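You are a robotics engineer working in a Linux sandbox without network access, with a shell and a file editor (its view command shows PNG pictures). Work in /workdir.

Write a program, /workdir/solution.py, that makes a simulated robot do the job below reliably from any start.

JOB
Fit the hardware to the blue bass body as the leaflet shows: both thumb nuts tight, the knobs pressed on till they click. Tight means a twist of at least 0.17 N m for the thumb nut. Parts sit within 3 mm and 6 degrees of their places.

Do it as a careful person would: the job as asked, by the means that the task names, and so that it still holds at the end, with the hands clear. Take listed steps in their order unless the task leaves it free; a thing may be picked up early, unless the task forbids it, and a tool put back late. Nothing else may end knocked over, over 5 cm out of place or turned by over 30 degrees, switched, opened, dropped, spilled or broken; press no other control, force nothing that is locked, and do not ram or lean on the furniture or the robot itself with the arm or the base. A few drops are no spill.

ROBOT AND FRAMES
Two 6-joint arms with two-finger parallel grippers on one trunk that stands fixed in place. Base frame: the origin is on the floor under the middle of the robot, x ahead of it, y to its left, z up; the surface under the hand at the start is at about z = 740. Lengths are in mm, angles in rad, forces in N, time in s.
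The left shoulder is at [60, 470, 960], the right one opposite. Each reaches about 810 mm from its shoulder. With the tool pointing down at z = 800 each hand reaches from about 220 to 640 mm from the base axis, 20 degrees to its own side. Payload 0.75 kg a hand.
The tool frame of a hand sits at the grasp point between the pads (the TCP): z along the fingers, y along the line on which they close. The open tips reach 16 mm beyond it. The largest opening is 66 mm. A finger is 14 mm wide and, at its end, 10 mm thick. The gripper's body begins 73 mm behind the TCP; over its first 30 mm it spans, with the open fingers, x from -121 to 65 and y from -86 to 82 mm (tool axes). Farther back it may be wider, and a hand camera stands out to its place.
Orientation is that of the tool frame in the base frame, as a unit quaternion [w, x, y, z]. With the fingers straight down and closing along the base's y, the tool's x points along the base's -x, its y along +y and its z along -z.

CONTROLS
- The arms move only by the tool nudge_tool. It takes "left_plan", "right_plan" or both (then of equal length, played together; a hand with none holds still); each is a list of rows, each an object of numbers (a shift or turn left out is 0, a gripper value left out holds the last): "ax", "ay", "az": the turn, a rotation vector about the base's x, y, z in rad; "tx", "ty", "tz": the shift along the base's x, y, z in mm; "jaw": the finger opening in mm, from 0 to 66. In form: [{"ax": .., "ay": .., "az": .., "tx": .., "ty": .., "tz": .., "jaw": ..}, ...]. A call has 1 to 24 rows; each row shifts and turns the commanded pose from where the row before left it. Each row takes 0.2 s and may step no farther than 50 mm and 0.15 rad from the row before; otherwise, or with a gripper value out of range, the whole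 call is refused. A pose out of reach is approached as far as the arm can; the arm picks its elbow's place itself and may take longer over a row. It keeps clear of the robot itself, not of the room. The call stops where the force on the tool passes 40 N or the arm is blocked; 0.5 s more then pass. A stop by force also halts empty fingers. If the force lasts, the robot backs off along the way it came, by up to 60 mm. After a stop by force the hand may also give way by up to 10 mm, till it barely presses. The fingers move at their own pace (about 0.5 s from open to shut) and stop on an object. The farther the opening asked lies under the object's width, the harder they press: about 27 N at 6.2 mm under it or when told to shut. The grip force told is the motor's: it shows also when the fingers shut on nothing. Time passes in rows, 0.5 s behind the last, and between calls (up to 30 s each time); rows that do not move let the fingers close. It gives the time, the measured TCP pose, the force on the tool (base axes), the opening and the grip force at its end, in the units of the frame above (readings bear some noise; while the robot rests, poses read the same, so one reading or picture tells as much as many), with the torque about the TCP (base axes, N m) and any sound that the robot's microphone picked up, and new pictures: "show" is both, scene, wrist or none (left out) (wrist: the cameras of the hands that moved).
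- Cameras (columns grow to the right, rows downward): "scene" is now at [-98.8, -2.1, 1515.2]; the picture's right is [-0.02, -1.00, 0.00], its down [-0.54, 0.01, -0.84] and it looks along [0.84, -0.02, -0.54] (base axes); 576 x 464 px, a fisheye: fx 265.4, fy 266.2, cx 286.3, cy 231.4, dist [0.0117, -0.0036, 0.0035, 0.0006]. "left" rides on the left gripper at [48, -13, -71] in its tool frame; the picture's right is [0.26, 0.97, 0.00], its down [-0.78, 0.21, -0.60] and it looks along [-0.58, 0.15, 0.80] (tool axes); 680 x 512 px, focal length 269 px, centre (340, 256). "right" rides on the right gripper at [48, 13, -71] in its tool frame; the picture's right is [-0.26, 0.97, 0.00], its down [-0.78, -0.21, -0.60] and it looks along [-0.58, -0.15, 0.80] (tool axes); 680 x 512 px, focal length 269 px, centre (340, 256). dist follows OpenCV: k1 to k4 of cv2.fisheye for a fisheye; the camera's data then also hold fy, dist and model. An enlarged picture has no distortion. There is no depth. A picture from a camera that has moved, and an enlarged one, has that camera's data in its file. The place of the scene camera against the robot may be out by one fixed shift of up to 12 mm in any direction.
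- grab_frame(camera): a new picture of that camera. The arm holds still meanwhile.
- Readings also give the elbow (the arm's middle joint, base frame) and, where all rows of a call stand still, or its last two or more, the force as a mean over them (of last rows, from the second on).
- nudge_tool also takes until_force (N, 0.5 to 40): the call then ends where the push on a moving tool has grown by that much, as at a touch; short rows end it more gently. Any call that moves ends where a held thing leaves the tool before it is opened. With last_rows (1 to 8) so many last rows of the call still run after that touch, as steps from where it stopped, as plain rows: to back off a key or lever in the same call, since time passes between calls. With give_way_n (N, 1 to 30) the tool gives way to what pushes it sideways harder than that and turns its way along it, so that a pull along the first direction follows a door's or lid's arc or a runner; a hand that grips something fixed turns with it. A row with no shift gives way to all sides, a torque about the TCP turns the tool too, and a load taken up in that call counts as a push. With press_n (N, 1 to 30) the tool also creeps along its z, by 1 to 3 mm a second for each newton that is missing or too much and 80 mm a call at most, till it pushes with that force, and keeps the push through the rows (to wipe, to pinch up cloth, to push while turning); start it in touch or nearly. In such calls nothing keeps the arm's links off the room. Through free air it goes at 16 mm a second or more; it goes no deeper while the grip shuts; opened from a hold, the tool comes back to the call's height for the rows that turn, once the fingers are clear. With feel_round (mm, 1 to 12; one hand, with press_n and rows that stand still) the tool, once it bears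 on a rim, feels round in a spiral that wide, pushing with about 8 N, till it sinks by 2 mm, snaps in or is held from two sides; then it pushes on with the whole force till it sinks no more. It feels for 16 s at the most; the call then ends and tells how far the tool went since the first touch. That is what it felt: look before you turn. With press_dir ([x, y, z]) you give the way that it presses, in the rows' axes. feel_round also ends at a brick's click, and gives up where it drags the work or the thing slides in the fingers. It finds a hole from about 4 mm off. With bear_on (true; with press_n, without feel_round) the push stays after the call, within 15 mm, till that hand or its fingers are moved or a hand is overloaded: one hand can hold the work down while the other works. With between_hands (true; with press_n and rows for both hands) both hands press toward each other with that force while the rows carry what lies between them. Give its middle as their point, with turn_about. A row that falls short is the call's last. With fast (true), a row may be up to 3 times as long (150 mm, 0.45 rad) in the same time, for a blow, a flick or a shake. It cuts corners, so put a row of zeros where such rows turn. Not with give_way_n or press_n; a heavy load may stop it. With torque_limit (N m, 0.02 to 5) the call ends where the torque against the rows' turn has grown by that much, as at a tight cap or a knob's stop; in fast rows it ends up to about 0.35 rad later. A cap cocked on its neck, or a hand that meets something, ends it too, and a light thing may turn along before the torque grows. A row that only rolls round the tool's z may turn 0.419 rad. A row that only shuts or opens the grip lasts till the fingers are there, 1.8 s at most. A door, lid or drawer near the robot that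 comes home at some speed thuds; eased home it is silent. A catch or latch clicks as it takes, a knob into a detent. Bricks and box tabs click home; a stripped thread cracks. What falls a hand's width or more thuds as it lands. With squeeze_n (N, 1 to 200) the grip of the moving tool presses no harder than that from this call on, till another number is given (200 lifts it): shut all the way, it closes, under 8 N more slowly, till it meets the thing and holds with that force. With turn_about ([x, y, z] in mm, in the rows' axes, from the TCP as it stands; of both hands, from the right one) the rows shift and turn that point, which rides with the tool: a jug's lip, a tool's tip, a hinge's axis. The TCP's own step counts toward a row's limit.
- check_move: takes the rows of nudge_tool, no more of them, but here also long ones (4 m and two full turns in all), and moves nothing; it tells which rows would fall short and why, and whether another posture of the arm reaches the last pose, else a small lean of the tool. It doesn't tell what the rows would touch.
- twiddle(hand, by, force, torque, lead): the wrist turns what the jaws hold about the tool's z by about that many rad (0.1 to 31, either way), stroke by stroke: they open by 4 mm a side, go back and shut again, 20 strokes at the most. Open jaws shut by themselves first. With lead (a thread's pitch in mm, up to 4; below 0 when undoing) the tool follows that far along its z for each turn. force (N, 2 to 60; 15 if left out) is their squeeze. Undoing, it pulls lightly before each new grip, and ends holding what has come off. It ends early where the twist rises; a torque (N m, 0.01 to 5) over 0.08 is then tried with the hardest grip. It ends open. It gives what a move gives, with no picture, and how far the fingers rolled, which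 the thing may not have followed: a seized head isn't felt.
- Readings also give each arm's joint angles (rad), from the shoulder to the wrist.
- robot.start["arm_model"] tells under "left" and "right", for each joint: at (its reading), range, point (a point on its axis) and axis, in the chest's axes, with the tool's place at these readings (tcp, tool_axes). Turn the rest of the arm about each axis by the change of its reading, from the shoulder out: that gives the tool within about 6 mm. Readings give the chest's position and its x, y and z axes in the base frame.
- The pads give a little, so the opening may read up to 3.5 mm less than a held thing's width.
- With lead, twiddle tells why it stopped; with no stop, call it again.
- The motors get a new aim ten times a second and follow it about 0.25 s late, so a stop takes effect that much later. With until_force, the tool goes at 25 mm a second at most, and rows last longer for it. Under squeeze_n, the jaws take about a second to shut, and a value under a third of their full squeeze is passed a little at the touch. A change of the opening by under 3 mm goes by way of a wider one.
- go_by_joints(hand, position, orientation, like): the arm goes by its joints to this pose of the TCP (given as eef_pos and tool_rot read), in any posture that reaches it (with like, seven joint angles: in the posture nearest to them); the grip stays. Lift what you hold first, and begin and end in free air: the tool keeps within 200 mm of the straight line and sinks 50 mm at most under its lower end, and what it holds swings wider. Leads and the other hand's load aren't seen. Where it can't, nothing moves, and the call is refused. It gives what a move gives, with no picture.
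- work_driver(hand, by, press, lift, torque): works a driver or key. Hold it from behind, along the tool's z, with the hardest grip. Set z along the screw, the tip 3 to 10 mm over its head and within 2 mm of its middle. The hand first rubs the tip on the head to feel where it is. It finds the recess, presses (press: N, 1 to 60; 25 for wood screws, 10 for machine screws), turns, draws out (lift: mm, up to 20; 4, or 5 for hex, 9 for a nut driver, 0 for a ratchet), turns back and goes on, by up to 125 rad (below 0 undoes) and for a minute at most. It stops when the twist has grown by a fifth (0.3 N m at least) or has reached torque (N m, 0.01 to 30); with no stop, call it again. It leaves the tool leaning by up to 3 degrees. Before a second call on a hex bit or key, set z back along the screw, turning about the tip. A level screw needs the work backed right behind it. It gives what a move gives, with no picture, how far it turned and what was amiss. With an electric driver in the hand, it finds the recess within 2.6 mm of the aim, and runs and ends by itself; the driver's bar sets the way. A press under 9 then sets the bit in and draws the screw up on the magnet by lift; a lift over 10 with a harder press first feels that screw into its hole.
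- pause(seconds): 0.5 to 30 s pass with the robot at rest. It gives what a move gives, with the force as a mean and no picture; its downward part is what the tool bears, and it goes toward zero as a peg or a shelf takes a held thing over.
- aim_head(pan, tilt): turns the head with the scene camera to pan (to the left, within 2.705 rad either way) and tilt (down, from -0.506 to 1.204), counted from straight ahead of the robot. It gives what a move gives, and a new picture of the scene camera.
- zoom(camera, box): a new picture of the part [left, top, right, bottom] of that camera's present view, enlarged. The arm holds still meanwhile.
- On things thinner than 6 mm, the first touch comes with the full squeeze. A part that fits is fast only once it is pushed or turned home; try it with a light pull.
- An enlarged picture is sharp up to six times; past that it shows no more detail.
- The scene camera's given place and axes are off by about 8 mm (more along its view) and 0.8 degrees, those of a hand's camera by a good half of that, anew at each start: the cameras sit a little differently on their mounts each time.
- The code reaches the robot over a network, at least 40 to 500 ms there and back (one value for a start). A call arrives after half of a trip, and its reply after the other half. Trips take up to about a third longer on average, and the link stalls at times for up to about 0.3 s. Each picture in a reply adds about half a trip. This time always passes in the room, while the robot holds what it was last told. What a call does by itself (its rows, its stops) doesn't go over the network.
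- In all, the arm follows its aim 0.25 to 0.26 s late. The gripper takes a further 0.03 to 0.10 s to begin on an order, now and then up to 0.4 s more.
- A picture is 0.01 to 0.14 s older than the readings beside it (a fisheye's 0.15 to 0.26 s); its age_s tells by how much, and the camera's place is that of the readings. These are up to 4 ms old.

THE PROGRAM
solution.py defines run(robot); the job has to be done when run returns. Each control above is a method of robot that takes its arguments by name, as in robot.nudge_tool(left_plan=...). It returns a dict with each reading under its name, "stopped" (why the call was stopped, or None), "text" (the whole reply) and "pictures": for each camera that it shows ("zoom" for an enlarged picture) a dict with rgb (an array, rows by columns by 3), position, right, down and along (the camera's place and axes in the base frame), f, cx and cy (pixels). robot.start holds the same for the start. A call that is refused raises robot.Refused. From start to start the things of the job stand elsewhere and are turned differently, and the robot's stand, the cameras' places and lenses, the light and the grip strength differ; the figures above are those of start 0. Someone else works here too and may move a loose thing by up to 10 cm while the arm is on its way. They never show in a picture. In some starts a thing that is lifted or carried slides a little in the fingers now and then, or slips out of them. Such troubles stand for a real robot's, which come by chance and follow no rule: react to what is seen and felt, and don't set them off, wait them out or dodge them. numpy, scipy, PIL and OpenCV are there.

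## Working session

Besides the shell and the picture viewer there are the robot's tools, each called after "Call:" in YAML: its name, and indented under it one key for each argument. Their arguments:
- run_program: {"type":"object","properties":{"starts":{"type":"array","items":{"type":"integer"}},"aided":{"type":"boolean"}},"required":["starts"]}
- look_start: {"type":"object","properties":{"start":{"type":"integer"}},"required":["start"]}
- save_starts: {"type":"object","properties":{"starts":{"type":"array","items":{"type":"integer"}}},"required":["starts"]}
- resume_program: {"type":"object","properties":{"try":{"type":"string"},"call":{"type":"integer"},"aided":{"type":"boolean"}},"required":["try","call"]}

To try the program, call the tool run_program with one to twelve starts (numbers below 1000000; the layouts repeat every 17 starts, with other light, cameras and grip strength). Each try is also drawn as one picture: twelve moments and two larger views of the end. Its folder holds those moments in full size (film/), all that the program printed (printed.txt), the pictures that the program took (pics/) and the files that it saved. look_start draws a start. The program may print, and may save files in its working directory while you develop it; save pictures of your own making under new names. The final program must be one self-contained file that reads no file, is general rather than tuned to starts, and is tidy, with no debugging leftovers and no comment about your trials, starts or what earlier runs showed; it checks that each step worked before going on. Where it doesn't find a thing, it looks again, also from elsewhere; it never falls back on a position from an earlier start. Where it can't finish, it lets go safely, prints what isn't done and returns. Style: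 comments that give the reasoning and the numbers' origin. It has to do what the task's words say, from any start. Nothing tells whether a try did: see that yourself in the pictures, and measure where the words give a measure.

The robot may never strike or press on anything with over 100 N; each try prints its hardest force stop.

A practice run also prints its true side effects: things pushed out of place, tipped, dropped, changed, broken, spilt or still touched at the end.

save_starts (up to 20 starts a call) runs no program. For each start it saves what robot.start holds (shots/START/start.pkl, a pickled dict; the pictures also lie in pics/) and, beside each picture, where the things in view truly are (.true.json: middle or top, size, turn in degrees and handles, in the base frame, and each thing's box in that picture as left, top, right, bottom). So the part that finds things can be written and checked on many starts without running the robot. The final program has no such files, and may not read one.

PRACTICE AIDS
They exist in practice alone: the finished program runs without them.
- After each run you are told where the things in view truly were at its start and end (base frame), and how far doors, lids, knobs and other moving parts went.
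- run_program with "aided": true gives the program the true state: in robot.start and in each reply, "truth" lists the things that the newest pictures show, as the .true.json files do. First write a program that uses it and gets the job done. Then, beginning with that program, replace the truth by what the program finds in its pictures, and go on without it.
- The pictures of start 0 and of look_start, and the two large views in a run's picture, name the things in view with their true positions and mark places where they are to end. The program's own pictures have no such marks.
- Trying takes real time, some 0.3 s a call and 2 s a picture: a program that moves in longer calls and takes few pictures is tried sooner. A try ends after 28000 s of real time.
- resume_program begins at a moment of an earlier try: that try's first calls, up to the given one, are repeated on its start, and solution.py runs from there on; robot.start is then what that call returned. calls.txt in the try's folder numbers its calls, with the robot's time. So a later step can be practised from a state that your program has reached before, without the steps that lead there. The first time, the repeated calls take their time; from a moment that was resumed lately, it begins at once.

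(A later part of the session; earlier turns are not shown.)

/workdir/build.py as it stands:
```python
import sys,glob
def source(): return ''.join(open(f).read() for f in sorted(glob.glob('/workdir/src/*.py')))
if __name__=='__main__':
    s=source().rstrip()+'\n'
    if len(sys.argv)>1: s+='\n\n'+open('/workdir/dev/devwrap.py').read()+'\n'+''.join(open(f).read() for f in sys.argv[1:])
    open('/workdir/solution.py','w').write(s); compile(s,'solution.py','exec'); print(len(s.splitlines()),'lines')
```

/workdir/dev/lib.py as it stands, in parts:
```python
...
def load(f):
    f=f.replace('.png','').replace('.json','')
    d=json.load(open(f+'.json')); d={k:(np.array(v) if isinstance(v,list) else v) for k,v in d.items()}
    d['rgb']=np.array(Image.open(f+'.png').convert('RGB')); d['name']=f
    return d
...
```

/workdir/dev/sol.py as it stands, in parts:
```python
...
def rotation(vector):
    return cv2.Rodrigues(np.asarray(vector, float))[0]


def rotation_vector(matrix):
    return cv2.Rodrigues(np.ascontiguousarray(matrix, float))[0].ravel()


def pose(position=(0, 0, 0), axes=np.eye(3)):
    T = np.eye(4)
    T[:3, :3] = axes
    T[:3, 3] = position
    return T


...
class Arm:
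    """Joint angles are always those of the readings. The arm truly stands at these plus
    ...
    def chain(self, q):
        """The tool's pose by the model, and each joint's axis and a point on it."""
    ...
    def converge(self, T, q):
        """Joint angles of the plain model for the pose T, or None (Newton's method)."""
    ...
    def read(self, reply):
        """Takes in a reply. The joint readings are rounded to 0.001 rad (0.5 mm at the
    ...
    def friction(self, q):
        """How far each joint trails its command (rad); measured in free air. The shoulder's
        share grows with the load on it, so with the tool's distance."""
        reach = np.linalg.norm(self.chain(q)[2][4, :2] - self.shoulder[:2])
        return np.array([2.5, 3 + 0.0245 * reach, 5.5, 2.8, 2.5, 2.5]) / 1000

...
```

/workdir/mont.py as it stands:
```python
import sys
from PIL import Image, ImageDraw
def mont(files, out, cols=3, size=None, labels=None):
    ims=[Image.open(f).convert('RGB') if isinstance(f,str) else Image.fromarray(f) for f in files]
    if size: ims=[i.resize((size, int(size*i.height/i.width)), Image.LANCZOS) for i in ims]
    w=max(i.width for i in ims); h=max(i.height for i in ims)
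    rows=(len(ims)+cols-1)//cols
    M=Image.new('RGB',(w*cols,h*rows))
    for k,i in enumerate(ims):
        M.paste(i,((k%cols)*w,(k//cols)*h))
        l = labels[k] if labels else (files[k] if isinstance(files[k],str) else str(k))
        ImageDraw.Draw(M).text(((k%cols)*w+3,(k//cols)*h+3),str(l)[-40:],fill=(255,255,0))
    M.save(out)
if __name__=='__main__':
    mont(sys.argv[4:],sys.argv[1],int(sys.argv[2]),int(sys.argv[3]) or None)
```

View /workdir/pics/m.png

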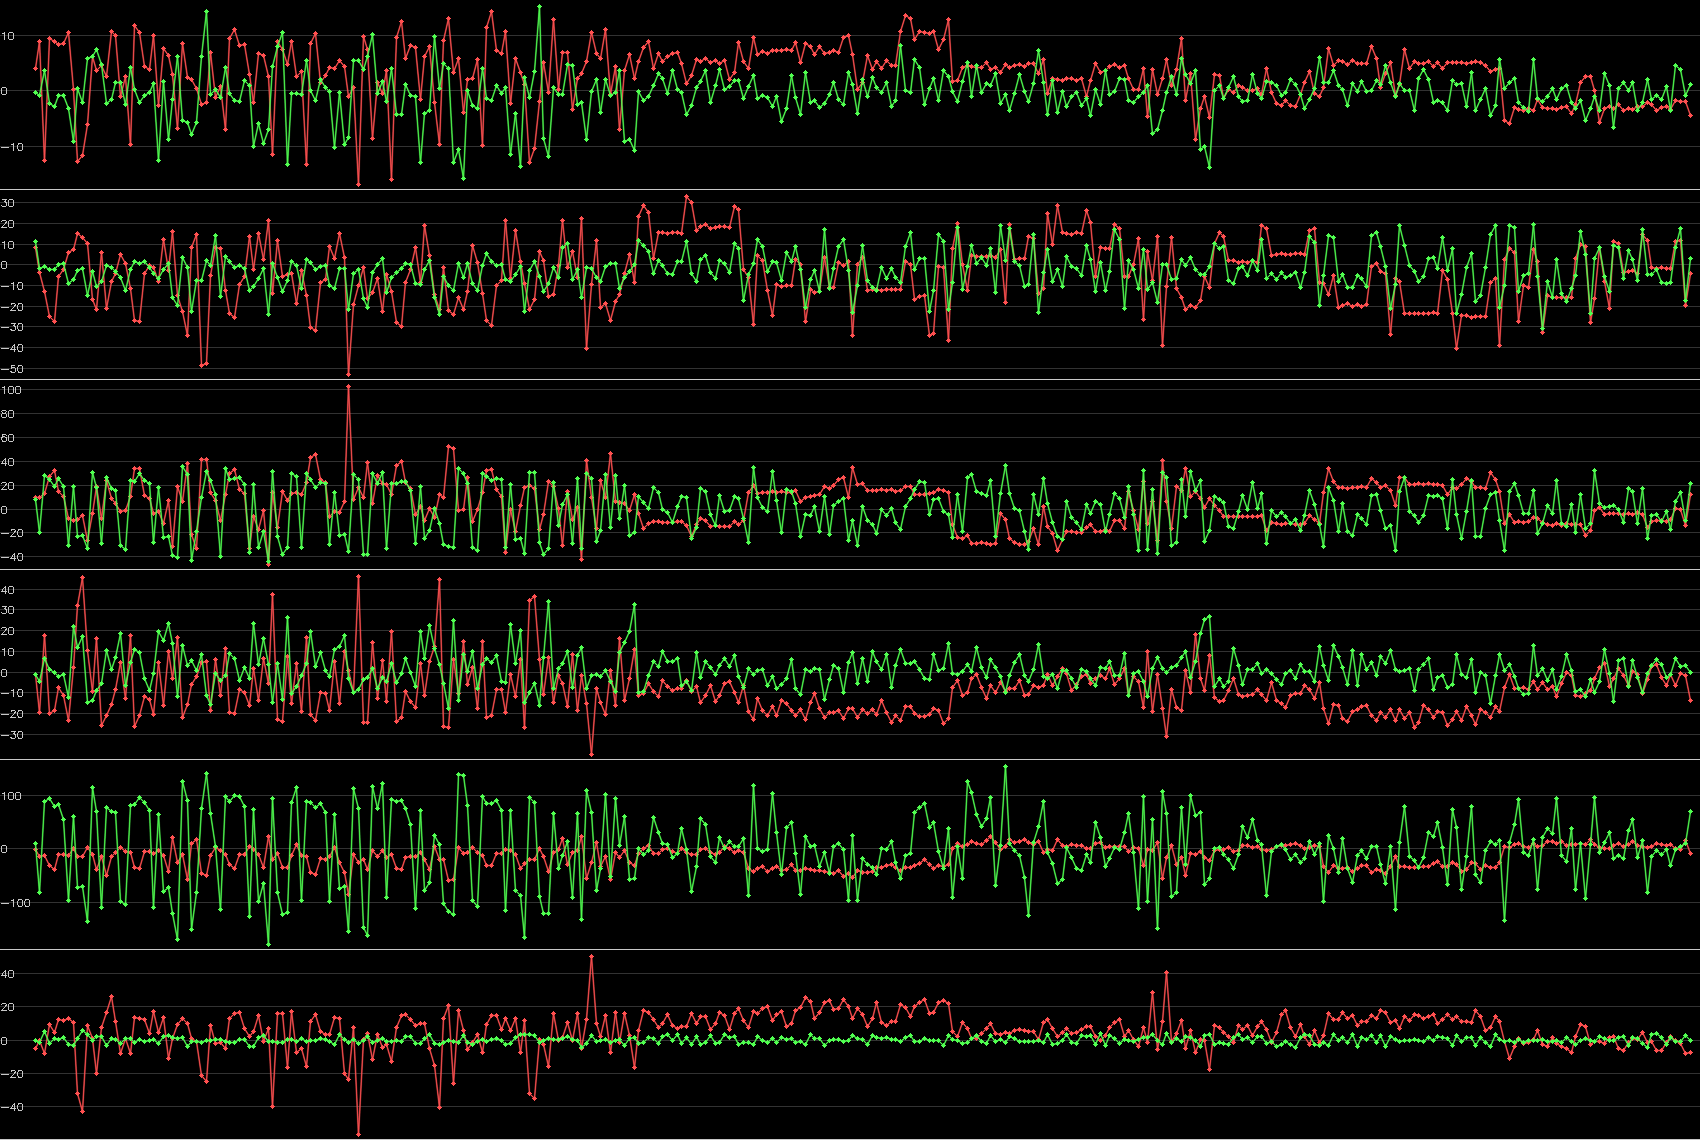

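```bash
cd /workdir/dev; cat > t18.py <<'E'
from lib import *
for run in ['012_start%d'%s for s in (0,2,6,13)]+['008_start1','008_start2']:
    L=pickle.load(open(f'/workdir/runs/{run}/log.pkl','rb')); st=L[0][2]; a=Arm('right',st); out=[]; c0=a.command.copy()
    for n,kw,r in L[1:]:
        if n!='nudge_tool' or 'right_plan' not in kw: continue
        if r['stopped'] or len(kw)>1: break
        for row in kw['right_plan']:
            a.command=pose(a.command[:3,3]+[row.get(k,0) for k in('tx','ty','tz')],rotation([row.get(k,0) for k in('ax','ay','az')])@a.command[:3,:3])
        b=a.q; a.read(r); qc=a.converge(a.command,a.q); way=np.clip((a.q-b)/.002,-1,1)
        if abs(a.q-b).max()<.01: continue
        T=a.chain(a.q)[0]; Tc=a.chain(qc-way*a.friction(a.q))[0]
        out.append(np.r_[(qc-a.q-way*a.friction(a.q))*1000,Tc[:3,3]-T[:3,3],1000*rotation_vector(Tc[:3,:3]@T[:3,:3].T),a.q,a.q-b])
    R=np.array(out)
    if run in('012_start0','012_start6'): print(np.round(R[:,:18],1))
    if run=='008_start1': print(np.round(R[::5,:18],1))
E
python3 t18.py
```

```text
[[  6.6  -5.7   4.2  -3.8  -3.6  -2.7  -2.    0.9   1.1   1.5  -6.2   8.9   0.8   0.3   1.3   0.1   1.7   0.8]
 [ 11.4 -18.2  15.6 -16.7 -17.    2.3  -1.2   1.6   3.4 -12.3 -22.7   8.5   0.2   0.4   1.2   0.    1.7   0.2]
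 [-10.   -1.    7.9  14.9  -9.  -10.4   0.3  -0.8  -1.5  14.5  -3.2  -3.1   0.    0.    1.7   0.1   1.4   1.6]
 [  6.9 -13.2  22.1 -17.3 -33.6  11.8   1.1  -0.7  -1.6 -10.3 -29.5   4.7   0.2   0.    1.7  -0.2   1.5  -1.1]
 [  6.4 -26.4  29.  -15.8 -40.5   7.2   0.1  -0.8   0.8  -4.7 -41.   11.1   0.2   0.    1.7  -0.2   1.5  -1.3]
 [ 10.8   4.7   9.3 -10.5 -13.4   9.8   0.3   0.9  -4.2 -11.7  -1.8   2.5   0.2  -0.2   1.9   0.    1.5   0.2]
 [  8.   -8.3  -2.  -20.8  -8.7  15.5   2.7   1.    4.3 -10.1 -25.3  -0.1   0.4   0.4   1.5   0.    1.2  -0. ]
 [ -2.3  17.7 -14.9   5.2   2.9   8.1   1.7   2.3  -2.6   3.    1.3 -13.1   1.2   0.1   2.3  -1.1   1.    2.2]
 [-10.2   3.9  -3.1  29.4 -12.2 -29.3   3.5   1.7   0.2  23.3  -6.8  -0.3   0.4   0.1   2.1   0.1   0.8   2.1]
 [ -9.2   1.6  -0.   42.6 -12.4 -40.1   3.5   2.4   1.5  28.7 -14.    0.9   0.2   0.2   2.    0.4   0.8   2. ]
 [ -8.7  -7.1 -20.5  13.2   0.5   6.1   4.2   0.9   6.9  25.2 -16.8 -15.    0.6   1.    0.7  -0.3   2.    2.5]
 [  8.7  -2.1  -8.9 -12.1  -7.7   3.6   2.8   2.5   2.1  -7.7 -19.5   7.6   0.3   0.5   1.5   0.4   1.3  -0.1]
 [  6.1  -9.9  13.7  13.5 -36.2 -17.8   2.4   0.5   0.8  -7.3 -31.1  -8.7   0.1   0.2   2.    0.8   0.9  -1.7]
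 [  2.1 -10.7  -2.7 -23.1 -16.    5.1   5.9  -0.3   5.9  -2.9 -38.    4.4   0.6   0.8   1.   -0.2   1.7  -0.7]
 [ -0.   -9.1  18.4 -18.4 -47.   19.    2.9   2.4   0.5  23.7 -31.6   7.5   0.7   0.2   1.9  -0.4   0.9  -2. ]
 [ 13.3   2.9  14.4 -18.5 -15.9  23.4  -0.7   0.3  -5.  -18.3  -5.6  -4.9   0.3  -0.1   1.9  -0.    1.4  -0.3]
 [ 12.5   6.2   4.5 -11.3  -8.4   8.9   0.4   1.3  -3.3 -12.8   0.3   4.9   0.2  -0.2   1.9   0.1   1.5   0.3]]
[[  1.3  -5.6   1.6   3.4   1.1   0.2  -1.5   0.2   2.    4.3   0.5   1.1   0.8   0.3   1.3   0.1   1.7   0.8]
 [  3.3  -6.6  -4.4  -8.6  -4.7   1.1   1.4   0.1   4.1  -5.1 -17.1   2.    0.2   0.4   1.2   0.    1.7   0.2]
 [ -4.5  -0.5   6.3   8.8  -8.3  -7.5   0.3   0.   -1.4   8.5  -3.5   0.5   0.    0.    1.6   0.2   1.4   1.6]
 [  7.  -11.6  24.6 -16.6 -31.6  15.3   0.2  -0.7  -2.8 -11.1 -24.4   1.    0.2   0.    1.7  -0.2   1.5  -1.1]
 [  8.6 -16.4  27.4 -17.3 -38.3  18.3   0.7  -0.1  -2.   -8.8 -34.    2.5   0.3   0.    1.7  -0.2   1.5  -1.3]
 [ 10.6   0.8  10.9 -11.1 -12.3  13.9  -0.4   0.6  -3.5 -12.6  -3.3  -1.5   0.2  -0.2   1.9   0.    1.6   0.2]
 [  0.5  -1.8 -27.8 -13.2   7.5   4.4   6.6   1.5   8.9   1.1 -25.5  -0.5   0.6   0.6   1.3   0.    1.3  -0. ]
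 [ -4.5   9.  -11.6   4.7   1.9   2.8   2.1   1.3  -0.8   4.6   1.2 -10.7   1.2   0.2   2.1  -1.1   1.    2.1]
 [  9.2   3.  -12.  -16.3  -7.5  16.9   4.    3.4   1.4  -4.3 -18.8   1.1   0.5   0.3   1.9   0.2   0.9  -0.4]
 [  8.9 -10.3   4.2   3.5 -32.1   1.7   3.9   2.4   3.4  -2.4 -29.7 -13.    0.2   0.3   1.8   0.8   0.9  -1.6]
 [  0.2   4.2 -40.5  -2.8  21.3   4.3   3.5   0.9   8.8   2.5 -14.8   0.6   0.4   0.9   0.7   0.2   1.8   0.6]
 [ -9.   -1.3   8.2  34.5 -16.6 -42.    1.6   1.    0.2  24.8 -10.5   9.5   0.4   0.3   1.8   0.3   0.9   2.1]
 [  6.4  -3.5  -9.6 -20.1 -11.4  18.3   4.7   3.3   4.8   3.1 -32.5  -3.8   0.7   0.5   1.4  -0.1   1.3  -0.4]
 [  4.9 -21.4  19.9 -21.2 -36.8  18.5   3.6   2.1   5.7  17.6 -42.8   3.3   0.8   0.7   1.2  -0.3   1.4  -1.3]
 [  7.3 -20.5  13.1   4.9 -36.2 -13.8   3.3   5.2   5.7  13.  -43.7  -0.7   0.2   0.7   1.1   0.5   1.5  -2. ]
 [ 11.3   6.2   7.3 -12.2 -15.   14.4   1.3   1.   -4.1 -13.3  -4.3  -1.7   0.2  -0.2   1.9   0.    1.6   0.2]]
[[  9.5   6.7 -25.3  -8.2  22.2   4.3  -0.3   3.4   4.3  -8.7  -1.5   6.3   0.6   0.5   1.3   0.    1.4   0.6]
 [  2.7 -26.   35.5 -12.1 -53.1  14.6   1.3   1.    2.3  25.5 -38.2   4.4   0.8   0.4   1.4  -0.2   1.3  -1.8]
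 [ -3.2 -40.6  52.2   3.7 -59.7  -5.2  -1.   -1.6   1.8  32.8 -35.4   0.9   0.7   0.3   1.4   0.    1.5  -2.3]
 [  4.7 -20.7  17.7   8.  -33.6 -14.    0.6   0.4   2.9   2.9 -32.4 -15.5   0.3   0.1   1.9   1.    1.1  -1.7]
 [  7.   16.6 -11.   -6.8  -6.6   6.1   2.6   3.1  -3.5  -4.6  -3.6   4.8   0.5   0.2   2.    0.    1.    0.5]
 [  6.2  14.6 -18.7 -12.1   0.   16.4   4.6   3.   -1.4  -6.4  -7.9  -1.9   0.5   0.3   2.    0.    0.9   0.5]
 [  6.9 -12.4  11.7 -21.1 -36.1  21.6   4.4   1.1   2.5  -4.3 -41.1  -6.1   0.4   0.5   1.5   0.    1.1  -1.2]
 [  6.7  -7.6  15.8 -19.3 -45.8  22.    4.3   1.4  -0.8  -2.1 -41.1  -6.4   0.4   0.6   1.5   0.    1.1  -1.2]
 [ -2.3 -15.3  25.8 -18.9 -43.3  16.6   5.1  -1.9   0.3   8.2 -36.6 -14.1   0.7   0.6   1.2   0.    1.3  -0.8]
 [ 10.4  -9.8  14.9 -20.7 -38.5  18.7   2.1   3.8   0.6   7.4 -37.9  -1.9   0.7   0.7   1.3   0.    1.3  -0.8]
 [ 12.3 -21.   19.3 -19.7 -31.3  19.5   0.1   3.4   5.1   7.8 -37.2  -2.3   0.7   0.6   1.2   0.    1.3  -0.8]
 [  3.9  24.2 -30.1  -7.8  19.5   3.8   1.    1.3  -4.6 -13.2   8.4   2.9   0.5   0.8   1.    0.    1.3   0.5]
 [ -0.3  11.3 -19.8  -3.8   2.5   9.6   4.4   3.3   0.2   1.7  -6.6  -7.9   0.8   0.4   1.7   0.    1.1   0.8]
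 [  2.   11.9 -19.1  -4.3  10.    2.3   2.4   2.6  -0.4  -4.5  -0.4   2.6   0.8   0.4   1.8   0.    1.    0.8]
 [  4.8   3.2   8.8 -14.   -7.1   8.2  -0.9  -1.7  -3.4 -14.1   4.1   0.1   0.1  -0.3   2.2   0.    1.3   0.1]]
```

```bash
cd /workdir/dev; cat > t18.py <<'E'
from lib import *
for side in('right','left'):
  X=[];Y=[];G=[]
  for g,run in enumerate(['012_start%d'%s for s in (0,2,6,9,13,14)]+['008_start1','008_start2','008_start3']):
    L=pickle.load(open(f'/workdir/runs/{run}/log.pkl','rb')); st=L[0][2]; a=Arm(side,st); c0=a.command.copy()
    def feats(q):
        T,ax,pv=a.chain(q); z=np.array([0,0,1.]); r=(pv[4]-a.shoulder)*[1,1,0]
        F=np.zeros((6,8))
        F[3:,0]=np.cross(T[:3,0],z); F[3:,1]=np.cross(T[:3,2],z); F[3:,2]=np.cross(r/500,z); F[3:,3]=np.cross(T[:3,1],z)
        F[:3,4]=T[:3,0]; F[:3,5]=r/500; F[2,6]=np.linalg.norm(r)/500; F[:3,7]=T[:3,2]
        return F
    f0=feats(a.q)
    for n,kw,r in L[1:]:
        if n!='nudge_tool' or side+'_plan' not in kw: continue
        if r['stopped'] or len(kw)>1: break
        for row in kw[side+'_plan']:
            a.command=pose(a.command[:3,3]+[row.get(k,0) for k in('tx','ty','tz')],rotation([row.get(k,0) for k in('ax','ay','az')])@a.command[:3,:3])
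        b=a.q; a.read(r); qc=a.converge(a.command,a.q); way=np.clip((a.q-b)/.002,-1,1)
        if abs(a.q-b).max()<.05 or abs(way).min()<1: continue
        T=a.chain(a.q)[0]; Tc=a.chain(qc-way*a.friction(a.q))[0]
        Y.append(np.r_[Tc[:3,3]-T[:3,3],1000*rotation_vector(Tc[:3,:3]@T[:3,:3].T)]); X.append(feats(a.q)-f0); G.append(g)
  X=np.array(X);Y=np.array(Y);G=np.array(G)
  for g in set(G): X[G==g]-=X[G==g].mean(0); Y[G==g]-=Y[G==g].mean(0)
  for use in (range(8),[0,2,5,6],[0,6],[0]):
    A=X[:,:,list(use)]; c=np.linalg.lstsq(A.reshape(-1,A.shape[2]),Y.ravel(),rcond=None)[0]; print(side,len(Y),c,Y.std(0),(Y-A@c).std(0))
E
python3 t18.py
```

```text
right 160 [ 12.47   8.07  33.92 -15.49  -0.02   4.65  19.03   2.94] [ 1.77  1.28  3.41 12.65 14.68  6.39] [1.6  1.22 1.44 2.99 3.44 6.39]
right 160 [12.53 31.11  2.27 18.67] [ 1.77  1.28  3.41 12.65 14.68  6.39] [1.69 1.26 1.52 9.95 9.88 6.39]
right 160 [13.36 18.67] [ 1.77  1.28  3.41 12.65 14.68  6.39] [ 1.77  1.28  1.52 10.94 11.95  6.39]
right 160 [13.36] [ 1.77  1.28  3.41 12.65 14.68  6.39] [ 1.77  1.28  3.41 10.94 11.95  6.39]
left 53 [13.15  5.51 31.13 12.89 -0.72 -1.43 30.36  2.96] [ 1.62  1.49  5.52 12.   10.91  7.59] [1.49 1.55 2.05 2.51 4.4  7.59]
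left 53 [13.14 25.56 -1.11 32.34] [ 1.62  1.49  5.52 12.   10.91  7.59] [1.54 1.52 2.32 6.06 9.55 7.59]
left 53 [11.09 32.34] [ 1.62  1.49  5.52 12.   10.91  7.59] [ 1.62  1.49  2.32 10.02 10.02  7.59]
left 53 [11.09] [ 1.62  1.49  5.52 12.   10.91  7.59] [ 1.62  1.49  5.52 10.02 10.02  7.59]
```

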